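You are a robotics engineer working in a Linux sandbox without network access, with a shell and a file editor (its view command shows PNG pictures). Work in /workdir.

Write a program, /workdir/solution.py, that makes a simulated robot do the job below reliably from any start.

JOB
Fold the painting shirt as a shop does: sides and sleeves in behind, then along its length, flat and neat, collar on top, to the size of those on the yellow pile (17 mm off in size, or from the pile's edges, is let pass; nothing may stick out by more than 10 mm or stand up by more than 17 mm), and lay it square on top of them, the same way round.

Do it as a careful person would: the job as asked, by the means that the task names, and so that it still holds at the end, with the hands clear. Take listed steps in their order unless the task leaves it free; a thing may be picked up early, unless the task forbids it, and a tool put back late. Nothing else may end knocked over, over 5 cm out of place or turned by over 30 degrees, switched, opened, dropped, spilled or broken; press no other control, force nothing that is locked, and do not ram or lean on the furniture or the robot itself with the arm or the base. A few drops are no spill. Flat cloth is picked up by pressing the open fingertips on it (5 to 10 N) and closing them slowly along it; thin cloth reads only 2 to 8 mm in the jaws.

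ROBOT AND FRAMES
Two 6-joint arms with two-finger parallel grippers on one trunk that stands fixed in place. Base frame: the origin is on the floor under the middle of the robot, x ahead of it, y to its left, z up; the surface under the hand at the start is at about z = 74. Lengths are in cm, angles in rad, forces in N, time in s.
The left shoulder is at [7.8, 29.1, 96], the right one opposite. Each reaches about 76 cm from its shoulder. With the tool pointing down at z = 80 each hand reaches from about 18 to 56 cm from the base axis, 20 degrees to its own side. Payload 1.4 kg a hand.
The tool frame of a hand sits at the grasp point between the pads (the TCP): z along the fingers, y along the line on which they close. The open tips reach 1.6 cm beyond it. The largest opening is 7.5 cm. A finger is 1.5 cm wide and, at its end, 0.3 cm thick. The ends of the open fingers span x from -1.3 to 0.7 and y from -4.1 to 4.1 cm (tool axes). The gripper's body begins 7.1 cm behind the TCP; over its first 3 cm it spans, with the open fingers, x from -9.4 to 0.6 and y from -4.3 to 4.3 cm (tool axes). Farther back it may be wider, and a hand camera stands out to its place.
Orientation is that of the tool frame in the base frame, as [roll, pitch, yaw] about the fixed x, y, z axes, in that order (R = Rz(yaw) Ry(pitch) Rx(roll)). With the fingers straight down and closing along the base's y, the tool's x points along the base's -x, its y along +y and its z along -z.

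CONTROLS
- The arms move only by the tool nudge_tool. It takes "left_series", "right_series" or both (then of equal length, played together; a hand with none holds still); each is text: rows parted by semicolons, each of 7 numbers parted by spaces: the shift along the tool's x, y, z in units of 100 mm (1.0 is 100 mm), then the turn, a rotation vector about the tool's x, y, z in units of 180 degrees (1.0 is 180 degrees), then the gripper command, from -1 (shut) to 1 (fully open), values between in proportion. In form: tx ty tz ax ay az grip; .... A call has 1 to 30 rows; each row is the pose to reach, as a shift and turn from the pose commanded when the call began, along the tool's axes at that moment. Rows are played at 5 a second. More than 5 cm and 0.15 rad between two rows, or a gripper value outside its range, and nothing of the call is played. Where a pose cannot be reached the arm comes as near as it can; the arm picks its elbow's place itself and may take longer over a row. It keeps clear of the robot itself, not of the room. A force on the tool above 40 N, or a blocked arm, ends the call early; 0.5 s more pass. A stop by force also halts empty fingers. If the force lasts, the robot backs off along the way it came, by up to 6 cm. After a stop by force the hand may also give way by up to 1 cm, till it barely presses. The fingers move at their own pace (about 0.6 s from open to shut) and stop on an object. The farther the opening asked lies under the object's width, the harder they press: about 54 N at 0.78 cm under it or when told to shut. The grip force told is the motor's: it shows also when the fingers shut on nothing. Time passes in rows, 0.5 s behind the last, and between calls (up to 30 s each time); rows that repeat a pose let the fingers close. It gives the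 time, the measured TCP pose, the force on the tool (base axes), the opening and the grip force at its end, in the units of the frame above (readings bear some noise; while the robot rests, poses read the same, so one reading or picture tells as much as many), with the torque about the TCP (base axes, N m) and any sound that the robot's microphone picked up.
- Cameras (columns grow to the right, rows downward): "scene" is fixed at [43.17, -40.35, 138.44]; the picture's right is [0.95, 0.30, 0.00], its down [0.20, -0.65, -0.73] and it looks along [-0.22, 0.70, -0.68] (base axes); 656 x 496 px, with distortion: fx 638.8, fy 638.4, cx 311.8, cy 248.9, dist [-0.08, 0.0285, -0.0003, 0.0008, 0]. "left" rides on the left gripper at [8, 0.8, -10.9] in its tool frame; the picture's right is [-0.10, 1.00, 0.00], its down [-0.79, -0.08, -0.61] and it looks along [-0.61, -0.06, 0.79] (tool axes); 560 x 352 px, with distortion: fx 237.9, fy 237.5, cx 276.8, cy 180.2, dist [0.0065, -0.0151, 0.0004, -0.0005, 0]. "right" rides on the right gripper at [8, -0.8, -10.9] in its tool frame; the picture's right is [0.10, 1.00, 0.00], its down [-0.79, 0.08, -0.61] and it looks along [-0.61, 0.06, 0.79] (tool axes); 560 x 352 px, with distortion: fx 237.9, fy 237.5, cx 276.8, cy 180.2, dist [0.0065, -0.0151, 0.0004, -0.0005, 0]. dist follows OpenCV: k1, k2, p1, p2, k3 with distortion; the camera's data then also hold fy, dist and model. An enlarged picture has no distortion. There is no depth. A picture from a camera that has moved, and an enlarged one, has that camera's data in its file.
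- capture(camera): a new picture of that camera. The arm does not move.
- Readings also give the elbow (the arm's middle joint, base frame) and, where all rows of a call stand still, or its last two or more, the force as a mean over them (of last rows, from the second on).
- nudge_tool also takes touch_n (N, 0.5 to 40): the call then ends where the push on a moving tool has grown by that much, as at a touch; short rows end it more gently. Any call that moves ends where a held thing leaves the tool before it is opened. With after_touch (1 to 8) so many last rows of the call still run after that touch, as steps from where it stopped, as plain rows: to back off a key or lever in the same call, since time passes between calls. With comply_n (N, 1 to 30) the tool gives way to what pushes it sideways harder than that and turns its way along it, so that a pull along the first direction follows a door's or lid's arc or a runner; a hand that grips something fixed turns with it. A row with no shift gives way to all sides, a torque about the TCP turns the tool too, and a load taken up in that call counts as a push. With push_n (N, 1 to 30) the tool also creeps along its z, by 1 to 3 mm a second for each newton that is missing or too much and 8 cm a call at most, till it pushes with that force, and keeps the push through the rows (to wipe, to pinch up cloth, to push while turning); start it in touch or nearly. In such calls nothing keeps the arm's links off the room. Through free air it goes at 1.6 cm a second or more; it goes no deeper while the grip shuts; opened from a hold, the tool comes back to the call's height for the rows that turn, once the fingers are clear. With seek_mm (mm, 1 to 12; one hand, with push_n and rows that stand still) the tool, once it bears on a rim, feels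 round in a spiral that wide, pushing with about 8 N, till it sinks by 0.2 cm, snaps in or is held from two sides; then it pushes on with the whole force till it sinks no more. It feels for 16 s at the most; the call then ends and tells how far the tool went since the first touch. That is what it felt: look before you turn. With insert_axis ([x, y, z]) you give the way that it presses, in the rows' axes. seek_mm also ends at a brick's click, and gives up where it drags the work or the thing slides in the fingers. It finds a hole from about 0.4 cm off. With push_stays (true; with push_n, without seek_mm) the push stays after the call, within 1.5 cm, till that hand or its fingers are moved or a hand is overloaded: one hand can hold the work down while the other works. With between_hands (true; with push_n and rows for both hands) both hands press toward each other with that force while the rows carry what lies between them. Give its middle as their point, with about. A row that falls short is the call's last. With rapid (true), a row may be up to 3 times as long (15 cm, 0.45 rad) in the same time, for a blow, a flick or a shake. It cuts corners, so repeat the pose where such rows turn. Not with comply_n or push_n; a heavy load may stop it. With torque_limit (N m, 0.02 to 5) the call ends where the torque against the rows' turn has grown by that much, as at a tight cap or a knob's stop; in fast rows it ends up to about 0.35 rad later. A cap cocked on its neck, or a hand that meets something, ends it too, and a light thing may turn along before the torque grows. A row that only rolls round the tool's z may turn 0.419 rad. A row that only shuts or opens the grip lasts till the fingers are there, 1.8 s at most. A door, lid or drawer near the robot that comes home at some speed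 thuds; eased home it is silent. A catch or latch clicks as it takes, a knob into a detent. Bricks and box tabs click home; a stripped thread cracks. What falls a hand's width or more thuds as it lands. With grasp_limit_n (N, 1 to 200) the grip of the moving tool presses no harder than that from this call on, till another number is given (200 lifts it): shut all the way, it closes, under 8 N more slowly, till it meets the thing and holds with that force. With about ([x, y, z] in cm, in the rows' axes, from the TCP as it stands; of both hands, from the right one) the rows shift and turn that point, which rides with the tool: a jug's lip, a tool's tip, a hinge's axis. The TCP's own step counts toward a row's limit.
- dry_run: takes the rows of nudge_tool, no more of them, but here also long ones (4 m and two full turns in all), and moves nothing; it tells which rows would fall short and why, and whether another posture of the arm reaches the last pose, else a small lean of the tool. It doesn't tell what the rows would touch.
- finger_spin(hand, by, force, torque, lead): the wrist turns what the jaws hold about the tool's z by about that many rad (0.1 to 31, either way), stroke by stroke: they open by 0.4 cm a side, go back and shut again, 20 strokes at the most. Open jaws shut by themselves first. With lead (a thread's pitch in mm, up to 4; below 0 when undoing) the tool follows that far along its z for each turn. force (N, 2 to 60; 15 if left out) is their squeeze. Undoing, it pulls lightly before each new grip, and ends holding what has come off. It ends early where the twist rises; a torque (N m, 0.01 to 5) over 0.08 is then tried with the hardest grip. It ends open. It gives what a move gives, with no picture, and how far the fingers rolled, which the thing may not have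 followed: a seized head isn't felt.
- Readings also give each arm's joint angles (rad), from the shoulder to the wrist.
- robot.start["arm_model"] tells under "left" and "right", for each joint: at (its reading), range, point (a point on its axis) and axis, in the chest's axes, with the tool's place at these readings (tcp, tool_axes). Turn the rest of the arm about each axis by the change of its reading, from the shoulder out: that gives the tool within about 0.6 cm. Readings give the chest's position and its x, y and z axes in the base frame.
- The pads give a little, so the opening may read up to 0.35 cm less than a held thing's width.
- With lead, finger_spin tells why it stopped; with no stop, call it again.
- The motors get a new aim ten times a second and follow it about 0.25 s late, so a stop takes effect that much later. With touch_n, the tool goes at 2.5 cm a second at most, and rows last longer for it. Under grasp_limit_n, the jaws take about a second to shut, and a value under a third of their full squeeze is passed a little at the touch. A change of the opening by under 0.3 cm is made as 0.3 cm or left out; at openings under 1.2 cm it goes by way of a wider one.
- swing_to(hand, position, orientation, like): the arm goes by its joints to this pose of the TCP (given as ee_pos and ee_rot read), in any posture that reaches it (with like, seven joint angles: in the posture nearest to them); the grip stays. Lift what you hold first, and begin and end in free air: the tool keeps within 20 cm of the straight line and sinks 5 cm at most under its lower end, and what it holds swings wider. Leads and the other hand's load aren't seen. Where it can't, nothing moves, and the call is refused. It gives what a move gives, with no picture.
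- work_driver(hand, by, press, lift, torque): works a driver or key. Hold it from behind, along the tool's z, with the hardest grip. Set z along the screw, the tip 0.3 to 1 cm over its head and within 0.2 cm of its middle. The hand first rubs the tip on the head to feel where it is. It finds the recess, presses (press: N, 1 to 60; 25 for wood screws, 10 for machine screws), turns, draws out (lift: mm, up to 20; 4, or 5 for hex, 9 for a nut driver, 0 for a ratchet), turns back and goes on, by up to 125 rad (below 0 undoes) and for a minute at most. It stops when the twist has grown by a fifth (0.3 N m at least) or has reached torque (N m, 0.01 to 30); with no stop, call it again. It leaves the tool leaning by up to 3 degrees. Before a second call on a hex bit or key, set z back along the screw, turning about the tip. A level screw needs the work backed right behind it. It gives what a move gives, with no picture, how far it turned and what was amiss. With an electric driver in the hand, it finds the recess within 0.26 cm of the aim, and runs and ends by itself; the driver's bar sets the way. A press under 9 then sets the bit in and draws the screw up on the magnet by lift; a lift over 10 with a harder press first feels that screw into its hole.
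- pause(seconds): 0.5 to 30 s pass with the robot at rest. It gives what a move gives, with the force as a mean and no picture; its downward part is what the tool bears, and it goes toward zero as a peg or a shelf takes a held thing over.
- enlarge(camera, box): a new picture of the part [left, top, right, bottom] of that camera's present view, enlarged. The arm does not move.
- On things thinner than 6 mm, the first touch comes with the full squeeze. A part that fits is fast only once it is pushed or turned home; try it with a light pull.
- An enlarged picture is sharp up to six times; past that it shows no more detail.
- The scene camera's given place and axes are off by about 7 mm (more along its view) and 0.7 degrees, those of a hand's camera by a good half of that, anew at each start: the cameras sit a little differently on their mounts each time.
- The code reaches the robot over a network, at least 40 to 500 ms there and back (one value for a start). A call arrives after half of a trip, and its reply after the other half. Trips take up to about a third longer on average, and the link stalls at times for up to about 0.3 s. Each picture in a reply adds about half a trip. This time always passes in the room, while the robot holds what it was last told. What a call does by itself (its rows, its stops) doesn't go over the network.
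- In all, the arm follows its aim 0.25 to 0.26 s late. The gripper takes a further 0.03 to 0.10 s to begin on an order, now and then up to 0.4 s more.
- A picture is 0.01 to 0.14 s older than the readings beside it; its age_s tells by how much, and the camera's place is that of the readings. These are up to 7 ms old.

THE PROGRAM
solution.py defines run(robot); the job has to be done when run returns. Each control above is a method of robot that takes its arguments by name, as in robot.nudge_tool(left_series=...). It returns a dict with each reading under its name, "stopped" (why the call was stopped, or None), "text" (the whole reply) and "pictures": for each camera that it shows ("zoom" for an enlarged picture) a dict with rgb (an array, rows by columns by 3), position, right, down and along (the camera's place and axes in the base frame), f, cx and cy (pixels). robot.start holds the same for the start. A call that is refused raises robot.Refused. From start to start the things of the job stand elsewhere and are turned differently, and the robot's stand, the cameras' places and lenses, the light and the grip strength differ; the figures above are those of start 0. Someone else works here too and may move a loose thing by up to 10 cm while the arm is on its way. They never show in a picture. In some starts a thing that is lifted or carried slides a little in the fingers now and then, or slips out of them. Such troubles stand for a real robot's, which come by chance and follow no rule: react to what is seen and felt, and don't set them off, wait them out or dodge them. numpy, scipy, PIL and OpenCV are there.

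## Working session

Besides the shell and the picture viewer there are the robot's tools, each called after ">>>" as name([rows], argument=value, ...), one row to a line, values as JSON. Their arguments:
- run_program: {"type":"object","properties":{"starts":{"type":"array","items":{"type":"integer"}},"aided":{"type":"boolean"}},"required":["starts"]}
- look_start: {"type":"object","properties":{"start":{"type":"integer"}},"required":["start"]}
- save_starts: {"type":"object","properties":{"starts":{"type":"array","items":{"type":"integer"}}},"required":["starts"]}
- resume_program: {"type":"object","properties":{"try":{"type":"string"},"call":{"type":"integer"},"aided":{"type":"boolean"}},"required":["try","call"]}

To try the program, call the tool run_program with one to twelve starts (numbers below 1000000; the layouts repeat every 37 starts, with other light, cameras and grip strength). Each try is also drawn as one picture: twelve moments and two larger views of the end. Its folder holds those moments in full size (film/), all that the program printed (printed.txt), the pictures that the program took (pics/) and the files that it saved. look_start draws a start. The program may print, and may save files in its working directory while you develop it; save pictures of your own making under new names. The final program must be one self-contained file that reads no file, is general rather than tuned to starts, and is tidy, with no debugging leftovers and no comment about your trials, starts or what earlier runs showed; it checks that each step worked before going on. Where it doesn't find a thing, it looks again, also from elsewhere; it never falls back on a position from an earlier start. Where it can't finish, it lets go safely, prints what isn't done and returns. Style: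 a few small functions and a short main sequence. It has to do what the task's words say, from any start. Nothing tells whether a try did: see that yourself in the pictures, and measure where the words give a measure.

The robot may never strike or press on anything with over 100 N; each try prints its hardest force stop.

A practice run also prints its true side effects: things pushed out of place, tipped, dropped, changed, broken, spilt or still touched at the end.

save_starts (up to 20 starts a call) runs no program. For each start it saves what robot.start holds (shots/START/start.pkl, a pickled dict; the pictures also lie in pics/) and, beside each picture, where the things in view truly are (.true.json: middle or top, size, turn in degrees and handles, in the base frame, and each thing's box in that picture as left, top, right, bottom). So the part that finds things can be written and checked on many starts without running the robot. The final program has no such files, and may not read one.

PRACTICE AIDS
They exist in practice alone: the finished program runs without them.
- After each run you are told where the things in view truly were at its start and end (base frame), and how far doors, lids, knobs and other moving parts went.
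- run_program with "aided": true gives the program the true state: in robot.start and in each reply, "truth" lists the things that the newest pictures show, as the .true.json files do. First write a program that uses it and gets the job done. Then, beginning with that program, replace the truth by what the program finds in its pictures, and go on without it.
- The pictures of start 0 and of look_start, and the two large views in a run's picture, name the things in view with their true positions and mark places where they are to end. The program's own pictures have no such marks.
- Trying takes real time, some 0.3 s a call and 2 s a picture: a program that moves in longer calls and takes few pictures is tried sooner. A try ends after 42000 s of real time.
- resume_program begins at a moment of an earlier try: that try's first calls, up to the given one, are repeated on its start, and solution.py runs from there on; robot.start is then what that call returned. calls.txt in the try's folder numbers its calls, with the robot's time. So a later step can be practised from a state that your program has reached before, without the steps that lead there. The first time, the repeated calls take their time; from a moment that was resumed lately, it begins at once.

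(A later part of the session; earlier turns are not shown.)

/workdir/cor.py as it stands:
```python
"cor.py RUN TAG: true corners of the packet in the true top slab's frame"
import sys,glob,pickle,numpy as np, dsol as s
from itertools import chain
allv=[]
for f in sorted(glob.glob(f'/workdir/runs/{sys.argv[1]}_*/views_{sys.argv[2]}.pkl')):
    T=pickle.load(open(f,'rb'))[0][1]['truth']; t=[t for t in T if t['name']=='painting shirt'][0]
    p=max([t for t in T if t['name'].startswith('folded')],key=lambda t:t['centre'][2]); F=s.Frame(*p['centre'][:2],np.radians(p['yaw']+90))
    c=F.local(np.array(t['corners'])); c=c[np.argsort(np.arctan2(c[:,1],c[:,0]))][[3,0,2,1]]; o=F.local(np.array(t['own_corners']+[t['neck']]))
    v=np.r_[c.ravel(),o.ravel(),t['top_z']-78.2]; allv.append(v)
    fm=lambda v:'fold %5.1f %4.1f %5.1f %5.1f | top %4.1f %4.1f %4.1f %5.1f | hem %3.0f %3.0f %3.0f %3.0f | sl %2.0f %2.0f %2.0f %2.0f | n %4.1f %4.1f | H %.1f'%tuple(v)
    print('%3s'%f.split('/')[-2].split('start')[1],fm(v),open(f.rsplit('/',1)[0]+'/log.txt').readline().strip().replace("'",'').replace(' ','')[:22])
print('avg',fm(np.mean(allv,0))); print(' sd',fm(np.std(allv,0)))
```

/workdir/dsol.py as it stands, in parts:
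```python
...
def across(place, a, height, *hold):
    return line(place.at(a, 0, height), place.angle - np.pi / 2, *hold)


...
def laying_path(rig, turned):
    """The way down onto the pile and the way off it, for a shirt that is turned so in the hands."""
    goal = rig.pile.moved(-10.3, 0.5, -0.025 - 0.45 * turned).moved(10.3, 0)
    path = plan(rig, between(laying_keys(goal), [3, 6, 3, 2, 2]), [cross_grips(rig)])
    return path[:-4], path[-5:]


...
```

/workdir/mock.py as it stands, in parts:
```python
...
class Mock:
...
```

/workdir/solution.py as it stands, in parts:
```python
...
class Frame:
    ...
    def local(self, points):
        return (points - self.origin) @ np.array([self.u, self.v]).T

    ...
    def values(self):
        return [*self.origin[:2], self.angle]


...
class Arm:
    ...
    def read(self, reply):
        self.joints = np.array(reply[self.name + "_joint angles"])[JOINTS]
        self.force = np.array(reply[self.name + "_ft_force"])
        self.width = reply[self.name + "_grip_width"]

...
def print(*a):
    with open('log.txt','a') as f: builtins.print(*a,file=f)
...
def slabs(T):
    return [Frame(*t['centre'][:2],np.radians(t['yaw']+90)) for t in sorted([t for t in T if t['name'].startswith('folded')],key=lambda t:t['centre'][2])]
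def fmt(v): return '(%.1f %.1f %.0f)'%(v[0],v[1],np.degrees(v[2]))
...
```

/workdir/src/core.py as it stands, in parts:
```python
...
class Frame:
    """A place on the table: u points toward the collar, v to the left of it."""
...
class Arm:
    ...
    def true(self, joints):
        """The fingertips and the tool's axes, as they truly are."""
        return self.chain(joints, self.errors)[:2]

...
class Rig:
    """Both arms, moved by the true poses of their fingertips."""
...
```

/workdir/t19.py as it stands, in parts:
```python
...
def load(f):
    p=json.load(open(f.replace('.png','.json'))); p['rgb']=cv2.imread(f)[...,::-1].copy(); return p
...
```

```bash
cd /workdir && cat q.sh all.sh; cat ga.py; cat mock.py | head -70
```

```text
export OMP_NUM_THREADS=1
python fin.py $1 E 6 9; python cor.py $1 E | sed 's/CROSS_CREASE//'; python tab.py $1; python - $1 <<'Q'
import sys,pickle,numpy as np,re
D=pickle.load(open('tab.pkl','rb'))
for n,d in D.items():
    if n[:3]==sys.argv[1]:
        log=open('runs/%s/log.txt'%n.replace('_','_start')).read(); f=list(d['folds'].values())
        print(n[4:],'f%2d'%list(d['folds'])[0],'c %.1f %.1f t %.1f'%(f[0].mean(),f[1].mean(),np.diff(f[0]+f[1])[0]),'W %.1f L %.1f'%(np.diff(d['b'])[0],np.diff(d['a'])[0]),d['grip'],*re.findall(r'^(?:Drawing|Not).*',log,re.M))
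Q
date
export OMP_NUM_THREADS=1
python fin.py $1 E 6 9; python crop.py $1 B 12 -1 0 3.93; python crop.py $1 A 12 -1 0 3.93; python - <<'P'
import cv2,numpy as np
I=[cv2.imread('/workdir/pics/%s.png'%t) for t in 'ABC']; w=max(i.shape[1] for i in I)
cv2.imwrite('/workdir/pics/ALL.png',np.vstack([np.pad(i,((0,0),(0,w-i.shape[1]),(0,0))) for i in I]))
P
python cor.py $1 E; bash tops.sh $1 | cut -d' ' -f1,3-
for d in runs/$1_*; do echo -n "${d##*start} "; grep -h -E "^inspect|^owl|^Drawing|^Not" $d/log.txt | cut -c1-110| tr '\n' ' '; echo; done; date
"ga.py RUNS: halves' poses at the deep grip against the final pose"
import sys,glob,pickle,re,os,numpy as np,dsol as s
R={}
for run in sys.argv[1:]:
  for d in sorted(glob.glob(f'/workdir/runs/{run}_*')):
    try: cam,p=pickle.load(open(d+'/views_G.pkl','rb'))[-1]; T=pickle.load(open(d+'/views_E.pkl','rb'))[0][1]['truth']
    except Exception: continue
    st=pickle.load(open(d+'/state_N.pkl','rb')); S=s.Shirt(s.Frame(*st['shirt'][0]),st['shirt'][1]); l,r=S.folds[1],S.folds[-1]
    C=S.place.moved(22.3,(l-r).mean()/2,np.diff(l-r)[0]/86)
    P=s.on_plane(s.edge_sights(p),cam,74.7); q=C.local(P); ok=(abs(q)<[19,12]).all(1); f=[]
    for sg in (1,-1):
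        pts=P[ok&(sg*q[:,0]>9)]
        fr=lambda x:C.moved(sg*13,0).moved(*x).moved(-sg*13,0).moved(*C.way_to(S.place))
        x=s.robust_fit([(np.arange(3),lambda x:s.outside(fr(x).local(pts),S.outline()))],np.array([-sg*8.3,0,0]),np.array([3,2,.2]),(3,2,1,.5,.3,.3))
        f+=[x[0],x[1],np.degrees(x[2])]
    t=[t for t in T if t['name']=='painting shirt'][0]; F=s.slabs(T)[-1]
    c=F.local(np.array(t['corners'])); c=c[np.argsort(np.arctan2(c[:,1],c[:,0]))][[3,0,2,1]]; o=F.local(np.array(t['own_corners']+[t['neck']]))
    first=next(iter(S.folds)); sk=(0.015+0.01*first)*(run<'061')+(0.017+0.03*first)*(run>'061'); off=.15*(run!='061')
    nb=C.local(S.place.at(43.5,0))[1]
    y=[c[2:,1].mean()+sk*10-off,o[4,1]+sk*10-off-nb,c[:2,1].mean()-sk*10-off,o[:2,1].mean()+sk*10-off,o[4,0],c[:2,0].mean(),o[:2,0].mean()]
    R[d[-13:]]=f+y+[first]; print(d[-4:],'collar %5.1f %4.1f %3.0f hem %4.1f %4.1f %3.0f | b top %4.1f neck %4.1f fold %4.1f hem %4.1f | a %4.1f %5.1f %4.1f f%d'%tuple(R[d[-13:]]))
A=np.array(list(R.values())); np.set_printoptions(linewidth=150,suppress=True); print(A.mean(0).round(2),A.std(0).round(2),sep='\n'); print(np.corrcoef(A.T)[6:13].round(2)); pickle.dump(R,open('ga.pkl','wb'))
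"kinematic stand-in: checks that plans exist and rows are legal"
import dsol as s, pickle, json, numpy as np, sys, os
class Mock:
    class Refused(Exception): pass
    def __init__(m,i):
        m.start=pickle.load(open(f'/workdir/shots/{i}/start.pkl','rb'))
        m.start['truth']=max((json.load(open(f'/workdir/shots/{i}/pics/000_{c}.true.json'))['things'] for c in ('scene','left','right')),key=len); m.t=0
        if len(m.start['truth'])<3: m.start['truth']+=[dict(name='folded',centre=[38,-46,z],yaw=-90) for z in (75,77)]
        s.TRUTH[0]=m.start['truth']; PILE[0]=s.slabs(m.start['truth'])[0]
    def swing_to(m,**k): m.t+=2; return dict(stopped=None,text='',t=m.t)
    def dry_run(m,**k): return dict(text="")
    def nudge_tool(m,**k):
        for n,v in k.items():
            if 'series' in n:
                r=np.array([[0]*7]+[[float(x) for x in row.split()] for row in v.split(';')]); R=s.Rotation.from_rotvec(r[:,3:6]*np.pi)
                assert np.linalg.norm(np.diff(r[:,:3],axis=0),axis=1).max()<.5 and (R[1:]*R[:-1].inv()).magnitude().max()<.15 and abs(r[:,6]).max()<=1 and len(r)<=31
        m.t+=len(r)*.2+.5
        return dict(stopped=None,text='',t=m.t)
PILE=[0]
def take(rig,reply,moved):
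    rig.t=reply['t']
    for a in rig.arms:
        a.joints=a.aim; a.force=np.array([0,0,max(0,20*(74.1-a.pose()[0][2]))]); a.width=max(a.opening,.6)
s.Rig.take=take
for k in 'snap keep save report_shirt report_pile'.split(): setattr(s,k,lambda *a,**k:None)
s.View=lambda rig,arm:1; s.check=s.inspect=s.sides=s.eye_points=s.scene=s.disturbed=lambda *a:None
def fs(rig):
    S=s.true_frame(rig.robot.start['truth']); s.park(rig); m=S.at(23,0)
    for a in rig.arms: s.look(rig,a,[a.solve_view(m+[-b,o*a.side,u],m,r) for b,o,u,r in s.OUTLOOKS])
    return S
def fp(rig,shirt):
    s.look_down(rig,[rig.right],PILE[0].origin+4*s.UP,(.7,-.7)); rig.pile=PILE[0]
def ms(rig,e): s.look_down(rig,rig.arms,e.place.at(22,0),(e.place.angle+1.57,)); return e
pp=s.push_pile
def push(rig,goal): pp(rig,goal); PILE[0]=goal
s.find_shirt=fs; s.find_pile=fp; s.measure_shirt=ms; s.push_pile=push
def pr(*a):
    if a[0]=='plan': print('%.1f/%.1f@%d'%a[2:5]+(' g%.0f'%a[7] if a[7] is not False else ''),end=' | ')
    elif str(a[0]) in ('FAIL','Drawing back:','push to','travel via') or str(a[0]).startswith('Not'): print(*a,end=' | ')
s.print=pr; s.collar_turn=lambda *a:0.05
if __name__=='__main__':
    for i in (map(int,sys.argv[1:]) if len(sys.argv)>1 else s.VAR): print('\n',i,end=' '); s.run(Mock(i))
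```

```bash
cd /workdir && cat > cr.py <<'E'
import sys,glob,pickle,re,os,numpy as np,dsol as s
R=[]
for run in sys.argv[1:]:
  for d in sorted(glob.glob(f'/workdir/runs/{run}_*')):
    try: T=pickle.load(open(d+'/views_E.pkl','rb'))[0][1]['truth']; st=pickle.load(open(d+'/state_N.pkl','rb'))
    except Exception: continue
    t=[t for t in T if t['name']=='painting shirt'][0]; F=s.slabs(T)[-1]
    c=F.local(np.array(t['corners'])); c=c[np.argsort(np.arctan2(c[:,1],c[:,0]))][[3,0,2,1]]; o=F.local(np.array(t['own_corners']+[t['neck']]))
    log=open(d+'/log.txt').read(); pl=re.findall(r'^plan 1 (.*gap [\d.]+)',log,re.M)
    n=int(d.split('start')[1])
    R.append((st['pile'][0],'%s %2d pile %s true %s neck %.1f fold %.1f hem %.1f | b top %.1f fold %.1f | %s'%(d[-13:],n%37,s.fmt(st['pile']),s.fmt(F.values()),o[4,0],c[:2,0].mean(),o[:2,0].mean(),c[2:,1].mean(),c[:2,1].mean(),pl[-1])))
for _,l in sorted(R): print(l)
E
OMP_NUM_THREADS=1 python cr.py 059 061 062 063; grep -n "cramped =" runs/0{59,61,62,63}_*/solution.py | cut -d: -f3- | uniq -c
```

```text
059_start1134 24 pile (27.5 -25.4 13) true (27.7 -25.4 12) neck 10.4 fold -10.0 hem 6.0 | b top 1.0 fold -0.4 | 0.7 0.7 0 0.0 gap 4.3
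062_start5093 24 pile (29.1 -37.8 10) true (29.7 -37.6 10) neck 10.3 fold -10.7 hem 9.0 | b top -0.2 fold -1.0 | 0.6 0.6 0 0.0 gap 5.1
062_start5048 16 pile (29.4 -32.0 0) true (31.0 -31.7 0) neck 10.6 fold -10.2 hem 8.4 | b top 0.5 fold -0.5 | 0.4 0.4 0 0.0 gap 6.2
061_start5056 24 pile (29.5 -22.2 -3) true (29.6 -22.2 -4) neck 10.9 fold -9.8 hem 9.2 | b top 1.3 fold 0.1 | 0.6 0.6 0 0.0 gap 5.1
059_start1163 16 pile (29.7 -32.0 0) true (31.0 -31.7 1) neck 10.8 fold -11.0 hem 7.2 | b top 1.1 fold 0.5 | 0.5 0.5 0 0.0 gap 5.5
062_start5058 26 pile (30.0 -32.8 -4) true (29.9 -32.5 -4) neck 12.0 fold -9.2 hem 7.9 | b top -1.2 fold -0.0 | 0.6 0.6 0 0.0 gap 5.3
063_start5132 26 pile (30.3 -33.1 -3) true (30.1 -32.9 -5) neck 12.2 fold -8.7 hem 7.4 | b top -0.1 fold -0.5 | 0.1 0.5 12 0.0 gap 7.7
063_start5108  2 pile (30.8 -34.2 0) true (32.0 -34.1 -1) neck 11.2 fold -10.0 hem 6.8 | b top 0.4 fold -0.4 | 0.0 0.2 12 0.0 gap 7.8
062_start5055 23 pile (31.1 -32.3 1) true (31.0 -32.5 0) neck 9.9 fold -10.7 hem 7.4 | b top -0.4 fold 0.4 | 0.8 0.8 0 0.0 gap 4.1
059_start1149  2 pile (31.1 -34.6 -1) true (32.2 -34.2 -1) neck 10.6 fold -11.2 hem 7.0 | b top -0.4 fold 0.8 | 0.6 0.6 0 0.0 gap 5.2
059_start1156  9 pile (31.6 -27.4 -2) true (32.8 -27.6 -4) neck 9.7 fold -10.2 hem 7.3 | b top 0.7 fold -0.2 | 0.9 0.9 0 0.2 gap 3.3
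063_start5115  9 pile (31.7 -27.6 -1) true (32.9 -27.7 -3) neck 11.0 fold -9.5 hem 4.9 | b top 0.5 fold -0.4 | 0.2 0.3 12 0.0 gap 7.5
063_start5113  7 pile (32.2 -22.1 -1) true (32.8 -21.8 -1) neck 10.7 fold -9.8 hem 8.3 | b top -1.4 fold 0.9 | 0.1 0.2 12 0.0 gap 7.7
061_start5039  7 pile (32.4 -22.0 -1) true (32.8 -21.8 -1) neck 10.4 fold -10.2 hem 10.3 | b top -1.2 fold -0.1 | 0.9 0.9 0 0.0 gap 3.9
063_start5135 29 pile (32.9 -29.3 1) true (33.4 -29.3 -1) neck 10.2 fold -10.3 hem 6.9 | b top 0.4 fold -0.5 | 0.1 0.2 12 0.0 gap 7.7
062_start5061 29 pile (33.3 -29.2 1) true (33.6 -29.1 -1) neck 9.1 fold -10.1 hem 8.7 | b top -1.0 fold -0.6 | 0.7 0.7 0 0.1 gap 4.5
062_start5057 25 pile (33.4 -35.2 4) true (34.5 -35.5 4) neck 9.7 fold -10.2 hem 8.4 | b top -0.9 fold 0.1 | 0.8 0.8 0 0.1 gap 4.0
059_start1169 22 pile (34.4 -34.9 -4) true (35.1 -34.9 -5) neck 10.0 fold -10.4 hem 8.7 | b top -1.5 fold 0.2 | 0.9 0.9 0 0.1 gap 3.6
062_start5052 20 pile (34.8 -37.5 4) true (36.0 -36.9 3) neck 9.0 fold -11.5 hem 8.0 | b top -2.4 fold -1.6 | 0.7 0.7 0 0.3 gap 4.5
063_start5126 20 pile (35.1 -36.8 3) true (36.1 -37.0 3) neck 9.9 fold -10.4 hem 8.7 | b top 0.4 fold 0.8 | 0.2 0.2 12 0.0 gap 7.7
063_start5106  0 pile (35.4 -30.0 -4) true (35.7 -30.2 -6) neck 11.3 fold -10.3 hem 6.2 | b top 0.2 fold 0.2 | 0.1 0.2 12 0.0 gap 7.7
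061_start5032  0 pile (35.5 -30.4 -5) true (35.6 -30.5 -6) neck 10.4 fold -10.1 hem 8.8 | b top 1.1 fold -0.7 | 0.6 0.6 0 0.1 gap 4.9
062_start5060 28 pile (35.5 -36.1 10) true (35.7 -36.7 9) neck 11.2 fold -10.6 hem 7.4 | b top -1.0 fold 0.3 | 0.7 0.7 0 0.1 gap 4.8
061_start5049 17 pile (35.5 -33.2 14) true (36.2 -33.6 12) neck 9.9 fold -10.6 hem 8.6 | b top -0.4 fold -0.5 | 0.8 0.8 0 0.1 gap 3.9
061_start5045 13 pile (35.8 -34.8 16) true (36.0 -34.7 14) neck 10.3 fold -9.9 hem 10.4 | b top 0.8 fold -0.6 | 0.8 0.8 0 0.1 gap 4.0
061_start5042 10 pile (36.6 -34.9 17) true (36.4 -35.0 16) neck 9.8 fold -10.6 hem 8.0 | b top 0.8 fold -0.1 | 0.5 0.5 0 0.0 gap 5.4
061_start5051 19 pile (37.2 -35.8 20) true (36.9 -35.6 19) neck 10.7 fold -9.5 hem 11.3 | b top 0.2 fold -0.0 | 0.5 0.5 0 0.1 gap 5.6
062_start5073  4 pile (37.3 -29.0 31) true (38.6 -28.6 30) neck 10.0 fold -10.0 hem 9.9 | b top -0.8 fold -0.2 | 0.6 0.6 0 0.1 gap 4.8
061_start5035  3 pile (37.4 -32.9 16) true (37.4 -33.3 14) neck 10.7 fold -9.9 hem 9.6 | b top 1.4 fold -1.0 | 0.6 0.6 0 0.0 gap 5.2
062_start5063 31 pile (37.5 -32.6 6) true (37.5 -32.8 6) neck 10.1 fold -11.1 hem 8.0 | b top 1.1 fold 0.1 | 0.6 0.6 0 0.0 gap 4.9
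059_start1151  4 pile (37.6 -28.7 30) true (38.6 -28.6 30) neck 11.3 fold -9.5 hem 9.1 | b top -0.1 fold 0.4 | 0.8 0.8 0 0.1 gap 3.9
061_start5040  8 pile (37.6 -30.7 6) true (38.3 -30.6 6) neck 10.7 fold -10.1 hem 9.9 | b top 0.0 fold -0.4 | 0.7 0.7 0 0.0 gap 4.7
062_start5053 21 pile (37.7 -31.0 21) true (37.7 -30.5 21) neck 10.3 fold -10.8 hem 9.2 | b top -0.2 fold -0.5 | 0.6 0.6 0 0.0 gap 5.1
061_start5033  1 pile (39.8 -31.8 25) true (39.8 -31.4 25) neck 10.3 fold -10.5 hem 9.5 | b top 1.1 fold -1.0 | 0.4 0.4 0 0.0 gap 6.1
059_start1146 36 pile (40.4 -34.5 19) true (41.4 -34.1 17) neck 9.5 fold -10.6 hem 8.0 | b top -0.5 fold -1.3 | 1.0 1.0 0 0.2 gap 3.4
059_start1145 35 pile (40.9 -28.7 2) true (41.0 -28.7 1) neck 11.9 fold -9.7 hem 8.7 | b top -0.2 fold -0.1 | 0.7 0.7 0 0.0 gap 4.6
061_start5037  5 pile (42.0 -30.3 19) true (42.5 -30.2 18) neck 10.4 fold -9.9 hem 10.4 | b top -0.2 fold -0.2 | 0.7 0.7 0 0.1 gap 4.4
061_start5038  6 pile (43.1 -29.5 8) true (44.4 -29.3 8) neck 9.9 fold -10.3 hem 9.1 | b top 0.1 fold -0.6 | 0.6 0.6 0 0.1 gap 5.1
062_start5044 12 pile (43.5 -28.9 14) true (44.0 -28.7 13) neck 11.0 fold -10.1 hem 8.6 | b top 0.7 fold 0.1 | 0.7 0.7 0 0.1 gap 4.4
063_start5124 18 pile (45.0 -29.0 12) true (45.3 -29.3 11) neck 9.8 fold -11.0 hem 7.2 | b top -1.3 fold 0.5 | 0.1 0.1 12 0.0 gap 7.8
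059_start1165 18 pile (45.3 -29.0 11) true (45.6 -29.4 10) neck 11.0 fold -9.9 hem 7.2 | b top 0.2 fold -0.1 | 0.7 0.7 0 0.0 gap 4.7
059_start1161 14 pile (46.4 -28.1 19) true (47.4 -27.5 18) neck 10.7 fold -10.0 hem 9.5 | b top -0.4 fold -0.8 | 1.0 1.0 0 0.3 gap 3.1
063_start5120 14 pile (46.7 -27.4 19) true (47.6 -27.0 19) neck 10.6 fold -10.3 hem 8.1 | b top -0.2 fold -0.2 | 0.3 0.3 0 0.0 gap 7.1
059_start1158 11 pile (46.8 -24.3 15) true (46.2 -24.0 15) neck 10.5 fold -11.4 hem 6.8 | b top 0.7 fold 0.3 | 0.8 0.8 0 0.0 gap 5.1
063_start5117 11 pile (47.2 -24.4 14) true (46.3 -24.0 14) neck 10.5 fold -9.9 hem 6.3 | b top -0.3 fold 0.6 | 0.0 0.0 12 0.0 gap 7.9
063_start5121 15 pile (50.4 -22.8 8) true (50.5 -22.2 8) neck 10.2 fold -10.4 hem 7.1 | b top -1.3 fold -0.2 | 0.3 0.3 0 0.0 gap 7.8
059_start1162 15 pile (51.0 -22.4 9) true (51.0 -21.9 8) neck 11.0 fold -10.1 hem 7.2 | b top 0.1 fold -1.2 | 0.5 0.5 0 0.1 gap 5.4
     24     cramped = np.clip((32.5 - pile.origin[0]) / 2.5, 0, 1) * np.array([0.4, 1, -0.18])
```

```bash
cd /workdir && for d in 059_start1134 061_start5056 059_start1163 062_start5093 062_start5058 063_start5132; do echo == $d; sed -n '/^N ends/,$p' runs/$d/log.txt | grep -v -E '^press|^shut|^pz|^over|^changed' | cut -c1-220 | head -14; done; grep -n -A3 "^LAYING" runs/061_start5056/solution.py runs/062_start5093/solution.py | cut -c1-220
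```

```text
== 059_start1134
N ends at 207.4
plan 1 0.0 0.5 12 0.0 gap 7.4
plan 1 0.7 0.7 0 0.0 gap 4.3
held [(0.67, [-0.1, -0.2, 0.2]), (0.7, [-0.2, 0.2, 0.1])]
owl [ 0.7 -1.   1.5]
owl [1.9 0.2 1.6]
C corners [[5.4, 2.0], [6.3, -1.5], [2.9, 6.7], [2.7, -0.3], [9.9, -0.4]] top 83.8
plan 1 0.0 0.5 7 0.4 gap False
STOP out of reach, approached as far as the a rm can: row 16 (row 16: the arm would meet the robot's body; short by 1.9 cm and 0.017 rad) [(5.01, [-3.8, -0.8, -0.2])]
Drawing back: a move ended early: out of reach, approached as far as the arm can: row 16 (row 16: the arm would meet the robot's body; short by 1.9 cm and 0.017 rad)
The pile with the shirt on it measures 22.8 by 19.5 cm.
E corners [[5.9, 2.1], [6.5, -1.5], [3.3, 6.7], [2.9, -0.6], [10.6, -0.2]] top 82.6
real 1973.5765662193298
== 061_start5056
N ends at 184.3
plan 1 0.0 1.6 14 0.7 gap 8.1
plan 1 0.6 0.6 0 0.0 gap 5.1
deep left [0.05 0.02 0.05] right [-0.09 -0.09 -0.14]
held [(0.7, [-0.2, -0.2, 0.1]), (0.72, [-0.0, 0.3, -0.0])]
owl [-0.2 -0.3  1.6]
laid left [ 0.14 -0.55  0.76] right [0.1  0.44 0.43]
owl [0.5 0.4 1.4]
plan 1 0.0 0.5 6 0.3 gap False
The pile with the shirt on it measures 22.8 by 18.7 cm.
E corners [[9.8, 1.7], [8.8, -3.8], [1.8, 5.1], [3.0, -4.3], [11.0, 1.8]] top 81.5
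real 1774.5648429393768
== 059_start1163
N ends at 154.0
plan 1 0.0 0.3 12 0.0 gap 7.5
plan 1 0.5 0.5 0 0.0 gap 5.5
held [(0.86, [-0.1, -0.2, 0.2]), (0.82, [-0.1, 0.2, 0.2])]
owl [ 0.4 -0.6  1.5]
owl [0.5 0.3 1.6]
STOP out of reach, approached as far as the a rm can: row 1 (row 1: the arm can't take that pose from this posture; short by 0.0 cm and 0.052 rad) [(2.94, [0.6, -3.0, 0.7]), (3.04, [1.1, 1.2, 0.7])]
C corners [[8.3, 1.7], [7.6, -1.0], [3.4, 6.5], [2.7, -5.2], [11.2, 1.4]] top 82.1
plan 1 0.0 0.3 7 0.0 gap False
The pile with the shirt on it measures 23.3 by 17.7 cm.
E corners [[8.7, 1.6], [8.3, -0.9], [3.8, 6.4], [2.9, -5.0], [12.1, 1.6]] top 81.1
real 2141.9690356254578
== 062_start5093
N ends at 124.1
plan 1 0.0 0.8 12 0.4 gap 6.8
plan 1 0.6 0.6 0 0.0 gap 5.1
deep left [ 0.32 -0.07  0.16] right [ 0.1   0.18 -0.01]
held [(0.7, [0.1, -0.4, 0.6]), (0.65, [-0.0, 0.3, 0.2])]
owl [ 0.  -0.6  1.5]
laid left [ 0.69 -0.79  0.81] right [0.14 0.16 0.19]
owl [-0.3 -0.4  1.5]
C corners [[9.1, 1.3], [9.4, -3.5], [2.1, 3.8], [2.3, -5.3], [9.8, -0.6]] top 82.1
plan 1 0.0 0.2 7 0.0 gap False
The pile with the shirt on it measures 22.4 by 18.7 cm.
E corners [[9.5, 1.3], [9.9, -3.4], [2.4, 4.1], [2.8, -5.6], [11.0, -0.7]] top 81.4
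real 1580.8980331420898
== 062_start5058
N ends at 185.6
plan 1 0.0 0.5 12 0.0 gap 7.6
plan 1 0.6 0.6 0 0.0 gap 5.3
deep left [-0.4   0.13 -0.01] right [-0.28 -0.3  -0.23]
held [(0.7, [-0.1, -0.2, 0.3]), (0.8, [-0.1, 0.2, 0.1])]
owl [-0.   0.1  1.6]
laid left [ 0.09 -0.21  0.1 ] right [0.13 0.2  0.25]
owl [ 1.3 -0.7  1.5]
C corners [[6.1, 4.2], [7.7, -3.2], [3.6, 4.5], [4.9, -3.9], [10.4, -1.5]] top 82.7
plan 1 0.0 0.2 7 0.1 gap False
The pile with the shirt on it measures 23.0 by 19.7 cm.
E corners [[7.5, 3.7], [8.0, -3.2], [4.9, 4.4], [5.4, -4.0], [11.9, -2.0]] top 81.7
push to (31.2 -41.7 16)
plan 1 0.0 0.0 15 0.0 gap False
== 063_start5132
N ends at 153.8
plan 1 0.1 0.4 12 0.0 gap 7.7
plan 1 0.6 0.6 0 0.1 gap 4.9
deep left [-0.31 -0.16  0.19] right [-0.18  0.05 -0.01]
collar 69 0.6 2.7
held [(0.77, [-0.1, -0.3, 0.5]), (0.66, [-0.0, 0.2, 0.0])]
owl [ 0.2 -0.3]
plan 1 0.1 0.5 12 0.0 gap 7.7
plan 1 0.0 0.2 7 0.1 gap False
The pile with the shirt on it measures 23.6 by 20.2 cm.
E corners [[7.9, 3.3], [6.7, -2.5], [5.7, 3.1], [6.3, -1.7], [12.0, -1.2]] top 81.4
real 1354.050585269928
runs/061_start5056/solution.py:56:LAYING = ((10.7, 23.7, 0.55, 0.5, SPLAYED), (10.1, 21.2, 0.55, 0.5, SPLAYED), (1.8, 9.7, 0.4, 0.5, SPLAYED),
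runs/061_start5056/solution.py-57-          (-4.4, 6.4, 0.55, 0.7), (-5.7, 9.4, 0.45, 3), (-6.9, 14.2, 0.2, 4))
runs/061_start5056/solution.py-58-# Where the folded shirt is pressed flat, from its middle.
runs/061_start5056/solution.py-59-PAT_SPOTS = ((5, 4.8), (5, -4.8), (0, -4.8), (0, 4.8), (-5, 4.8), (-5, -4.8), (-9.7, -4.8), (-9.7, 4.8),
--
runs/062_start5093/solution.py:56:LAYING = ((10.3, 23.7, 0.55, 0.5, SPLAYED), (9.7, 21.2, 0.55, 0.5, SPLAYED), (1.4, 9.7, 0.4, 0.5, SPLAYED),
runs/062_start5093/solution.py-57-          (-4.8, 6.4, 0.52, 0.7), (-6.1, 9.4, 0.42, 3), (-7.3, 14.2, 0.2, 4))
runs/062_start5093/solution.py-58-# Where the folded shirt is pressed flat, from its middle.
runs/062_start5093/solution.py-59-PAT_SPOTS = ((5, 4.8), (5, -4.8), (0, -4.8), (0, 4.8), (-5, 4.8), (-5, -4.8), (-9.7, -4.8), (-9.7, 4.8),
```

```bash
cd /workdir && cat > t20.py <<'E'
import mock,dsol as s,numpy as np
s.print=lambda *a:None
rig=s.Rig(mock.Mock(26))
for cr in ([0,0,0],[0,.6,-.1],[.4,1,-.18]):
  print(cr)
  for x,y,a in ((28,-25,10),(29,-37,10),(30,-33,-3),(31,-32,0),(32,-28,0)):
    rig.pile=s.Frame(x,y,np.radians(a))
    def lk(pile):
        c=np.clip((32.5 - pile.origin[0]) / 2.5, 0, 1) * np.array(cr)
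        return [s.across(pile, *(key[:3] + (i > 2) * c), *key[3:]) for i, key in enumerate(s.LAYING)]
    s.laying_keys=lk
    d,w=s.laying_path(rig,0); o=''
    for P in (d[-2],d[-1],w[2]):
        for arm in rig.arms:
            t,ax=arm.true(P[arm]); o+=' (%.1f %.1f %.1f t%.2f)'%(*rig.pile.local(t),t[2]-74,np.arctan2(ax[:,2]@rig.pile.u,-ax[2,2]))
        o+=' |'
    print(x,o)
E
OMP_NUM_THREADS=1 python t20.py
```

```text
[0, 0, 0]
28  (-2.6 4.8 7.5 t0.06) (-2.8 -4.2 7.5 t0.50) | (-4.7 4.9 6.4 t-0.09) (-4.9 -4.2 6.4 t0.32) | (-5.9 7.2 9.4 t0.13) (-6.3 -6.5 9.4 t0.23) |
29  (-2.6 4.8 7.5 t0.05) (-2.8 -4.2 7.5 t0.49) | (-4.7 4.9 6.4 t-0.23) (-4.9 -4.2 6.4 t0.42) | (-5.9 7.2 9.4 t-0.08) (-6.3 -6.5 9.4 t0.43) |
30  (-2.6 4.8 7.5 t0.45) (-2.8 -4.2 7.5 t0.43) | (-4.7 4.9 6.4 t0.25) (-4.9 -4.2 6.4 t0.18) | (-5.9 7.2 9.4 t0.24) (-6.3 -6.5 9.4 t0.17) |
31  (-2.6 4.8 7.5 t0.45) (-2.8 -4.2 7.5 t0.50) | (-4.7 4.9 6.4 t0.34) (-4.9 -4.2 6.4 t0.42) | (-5.9 7.2 9.4 t0.29) (-6.3 -6.5 9.4 t0.31) |
32  (-2.6 4.8 7.5 t0.45) (-2.8 -4.2 7.5 t0.49) | (-4.7 4.9 6.4 t0.48) (-4.9 -4.2 6.4 t0.50) | (-5.9 7.2 9.4 t0.36) (-6.3 -6.5 9.4 t0.35) |
[0, 0.6, -0.1]
28  (-2.6 4.8 7.9 t-0.00) (-2.8 -4.2 7.9 t0.43) | (-4.7 4.9 7.0 t-0.02) (-4.9 -4.2 7.0 t0.30) | (-5.9 7.2 10.0 t0.16) (-6.3 -6.5 10.0 t0.27) |
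29  (-2.6 4.8 7.9 t0.11) (-2.8 -4.2 7.9 t0.43) | (-4.7 4.9 7.0 t-0.13) (-4.9 -4.2 7.0 t0.38) | (-5.9 7.2 10.0 t-0.06) (-6.3 -6.5 10.0 t0.33) |
30  (-2.6 4.8 7.9 t0.38) (-2.8 -4.2 7.9 t0.39) | (-4.7 4.9 7.0 t0.25) (-4.9 -4.2 7.0 t0.11) | (-5.9 7.2 10.0 t0.29) (-6.3 -6.5 10.0 t0.21) |
31  (-2.6 4.8 7.7 t0.41) (-2.8 -4.2 7.7 t0.45) | (-4.7 4.9 6.8 t0.33) (-4.9 -4.2 6.8 t0.37) | (-5.9 7.2 9.8 t0.31) (-6.3 -6.5 9.8 t0.31) |
32  (-2.6 4.8 7.6 t0.44) (-2.8 -4.2 7.6 t0.48) | (-4.7 4.9 6.5 t0.47) (-4.9 -4.2 6.5 t0.50) | (-5.9 7.2 9.5 t0.36) (-6.3 -6.5 9.5 t0.36) |
[0.4, 1, -0.18]
28  (-2.3 4.8 8.2 t0.04) (-2.6 -4.2 8.2 t0.38) | (-4.3 4.9 7.4 t-0.07) (-4.5 -4.2 7.4 t0.25) | (-5.5 7.2 10.4 t0.18) (-5.9 -6.5 10.4 t0.25) |
29  (-2.3 4.8 8.2 t0.15) (-2.6 -4.2 8.2 t0.37) | (-4.3 4.9 7.4 t-0.08) (-4.5 -4.2 7.4 t0.36) | (-5.5 7.2 10.4 t0.01) (-5.9 -6.5 10.4 t0.25) |
30  (-2.4 4.8 8.2 t0.33) (-2.6 -4.2 8.2 t0.37) | (-4.3 4.9 7.4 t0.31) (-4.5 -4.2 7.4 t0.15) | (-5.5 7.2 10.4 t0.22) (-5.9 -6.5 10.4 t0.24) |
31  (-2.5 4.8 7.9 t0.38) (-2.7 -4.2 7.9 t0.42) | (-4.4 4.9 7.0 t0.34) (-4.7 -4.2 7.0 t0.35) | (-5.7 7.2 10.0 t0.29) (-6.0 -6.5 10.0 t0.33) |
32  (-2.6 4.8 7.6 t0.43) (-2.8 -4.2 7.6 t0.47) | (-4.6 4.9 6.6 t0.45) (-4.8 -4.2 6.6 t0.49) | (-5.8 7.2 9.6 t0.36) (-6.2 -6.5 9.6 t0.38) |
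```

```bash
cd /workdir && cat tab.py | head -40; python - <<'E'
import pickle,numpy as np
D=pickle.load(open('tab.pkl','rb'))
for r in ('059','061','062','063'):
    A=np.array([[*d['a'],*d['b']] for n,d in D.items() if n[:3]==r])
    if len(A): print(r,A.mean(0).round(2),A.std(0).round(2)); print(A.T.round(1))
E
```

```text
"tab.py RUNS: features of each aided try -> tab.pkl"
import sys,glob,pickle,re,os,numpy as np,dsol as s
class W:
    def __init__(v,c,p): v.c=c; v.edges=s.edge_sights(p); v.eyes=s.eye_sights(p)
    def camera(v): return v.c
D=pickle.load(open('tab.pkl','rb')) if os.path.exists('tab.pkl') else {}
for run in sys.argv[1:]:
  for d in sorted(glob.glob(f'/workdir/runs/{run}_*')):
    n=d.split('/')[-1].replace('start','')
    if n in D: continue
    try:
        V=pickle.load(open(d+'/views_E.pkl','rb')); st=pickle.load(open(d+'/state_N.pkl','rb')); F=s.Frame(*st['pile']); log=open(d+'/log.txt').read()
        g=lambda t:np.array(eval(re.findall(r'^%s corners (.*) top'%t,log,re.M)[-1]))
        A,B,E=g('A'),g('B'),g('E')
    except Exception as e: continue
    VV=[W(*x) for x in V]
    p=F.local(s.edge_points(VV,s.LAYERS[2])); p=p[(abs(p)<s.PILE_HALF+3).all(1)]
    eye=s.eye_points(VV,80.2,F.origin,5); 
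    if eye is None: continue
    ex=lambda q:np.percentile(q,(.5,99.5))
    sh=re.findall(r'^shut \S+ left (\S+) \[(.*?)\] right (\S+) \[(.*?)\]',log,re.M)[-1]
    D[n]=dict(folds=st['shirt'][1],A=A,B=B,E=E,b=ex(p[:,1]),a=ex(p[:,0]),eye=F.local(eye).mean(0),grip=(float(sh[0]),float(sh[2])),H=float(re.findall(r'^E corners .* top (\S+)',log,re.M)[-1])-78.2,pile=st['pile'],var=log.split('\n')[0])
pickle.dump(D,open('tab.pkl','wb')); print(len(D))
059 [-11.61  11.41  -9.2    9.3 ] [0.35 0.34 0.7  0.34]
[[-11.3 -11.6 -11.8 -12.1 -11.3 -11.3 -12.3 -11.5 -12.1 -11.3 -11.4 -11.3]
 [ 11.5  11.3  10.6  11.5  11.9  11.4  11.3  11.5  11.4  12.   11.3  11.1]
 [ -9.3  -9.  -10.5  -8.7  -8.8  -8.6  -8.8  -9.   -9.1  -8.5  -9.4 -10.8]
 [ 10.2   8.8   9.5   9.2   9.6   9.4   9.1   9.3   9.3   9.2   9.1   8.8]]
061 [-11.28  11.52  -9.19   9.45] [0.19 0.47 0.31 0.42]
[[-11.4 -11.4 -11.3 -11.4 -11.5 -10.7 -11.4 -11.3 -11.2 -11.1 -11.4 -11.2]
 [ 11.2  12.1  11.5  12.1  10.5  11.7  11.6  11.1  11.6  11.   12.2  11.6]
 [ -9.   -9.3  -9.5  -9.1  -9.4  -9.8  -9.6  -8.8  -8.8  -9.   -8.9  -9. ]
 [  9.   10.2   9.4   9.4   9.2   8.5   9.3   9.7  10.    9.3   9.6   9.7]]
062 [-11.39  11.1   -9.5    9.36] [0.28 0.51 0.57 0.33]
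[[-11.8 -11.1 -11.9 -11.4 -11.1 -11.3 -11.  -11.5 -11.4 -11.7 -11.2 -11.3]
 [ 10.8  11.7   9.8  10.9  11.   11.1  12.   11.4  11.   11.5  10.9  11.1]
 [ -8.7  -9.1 -10.3  -9.8  -9.9 -10.1 -10.2  -9.7  -8.9  -8.5  -9.3  -9.5]
 [  9.3   9.2   9.    9.9   8.9   9.    9.5   9.3   9.4   9.9   9.8   9.2]]
063 [-11.47  11.28 -10.23   9.85] [0.36 0.65 0.61 0.72]
[[-11.3 -11.2 -11.  -11.3 -11.9 -11.4 -12.  -12.2 -11.4 -11.1 -11.4]
 [ 11.7  11.8  11.5  12.   11.   11.1  10.7  10.3  10.6  12.5  10.8]
 [-10.5  -9.7 -10.5  -9.5 -11.2 -10.1 -10.4 -10.9  -8.9 -10.5 -10.2]
 [  9.5   9.8   9.2   9.9  11.7   9.6   8.9   9.6   9.8   9.7  10.6]]
```

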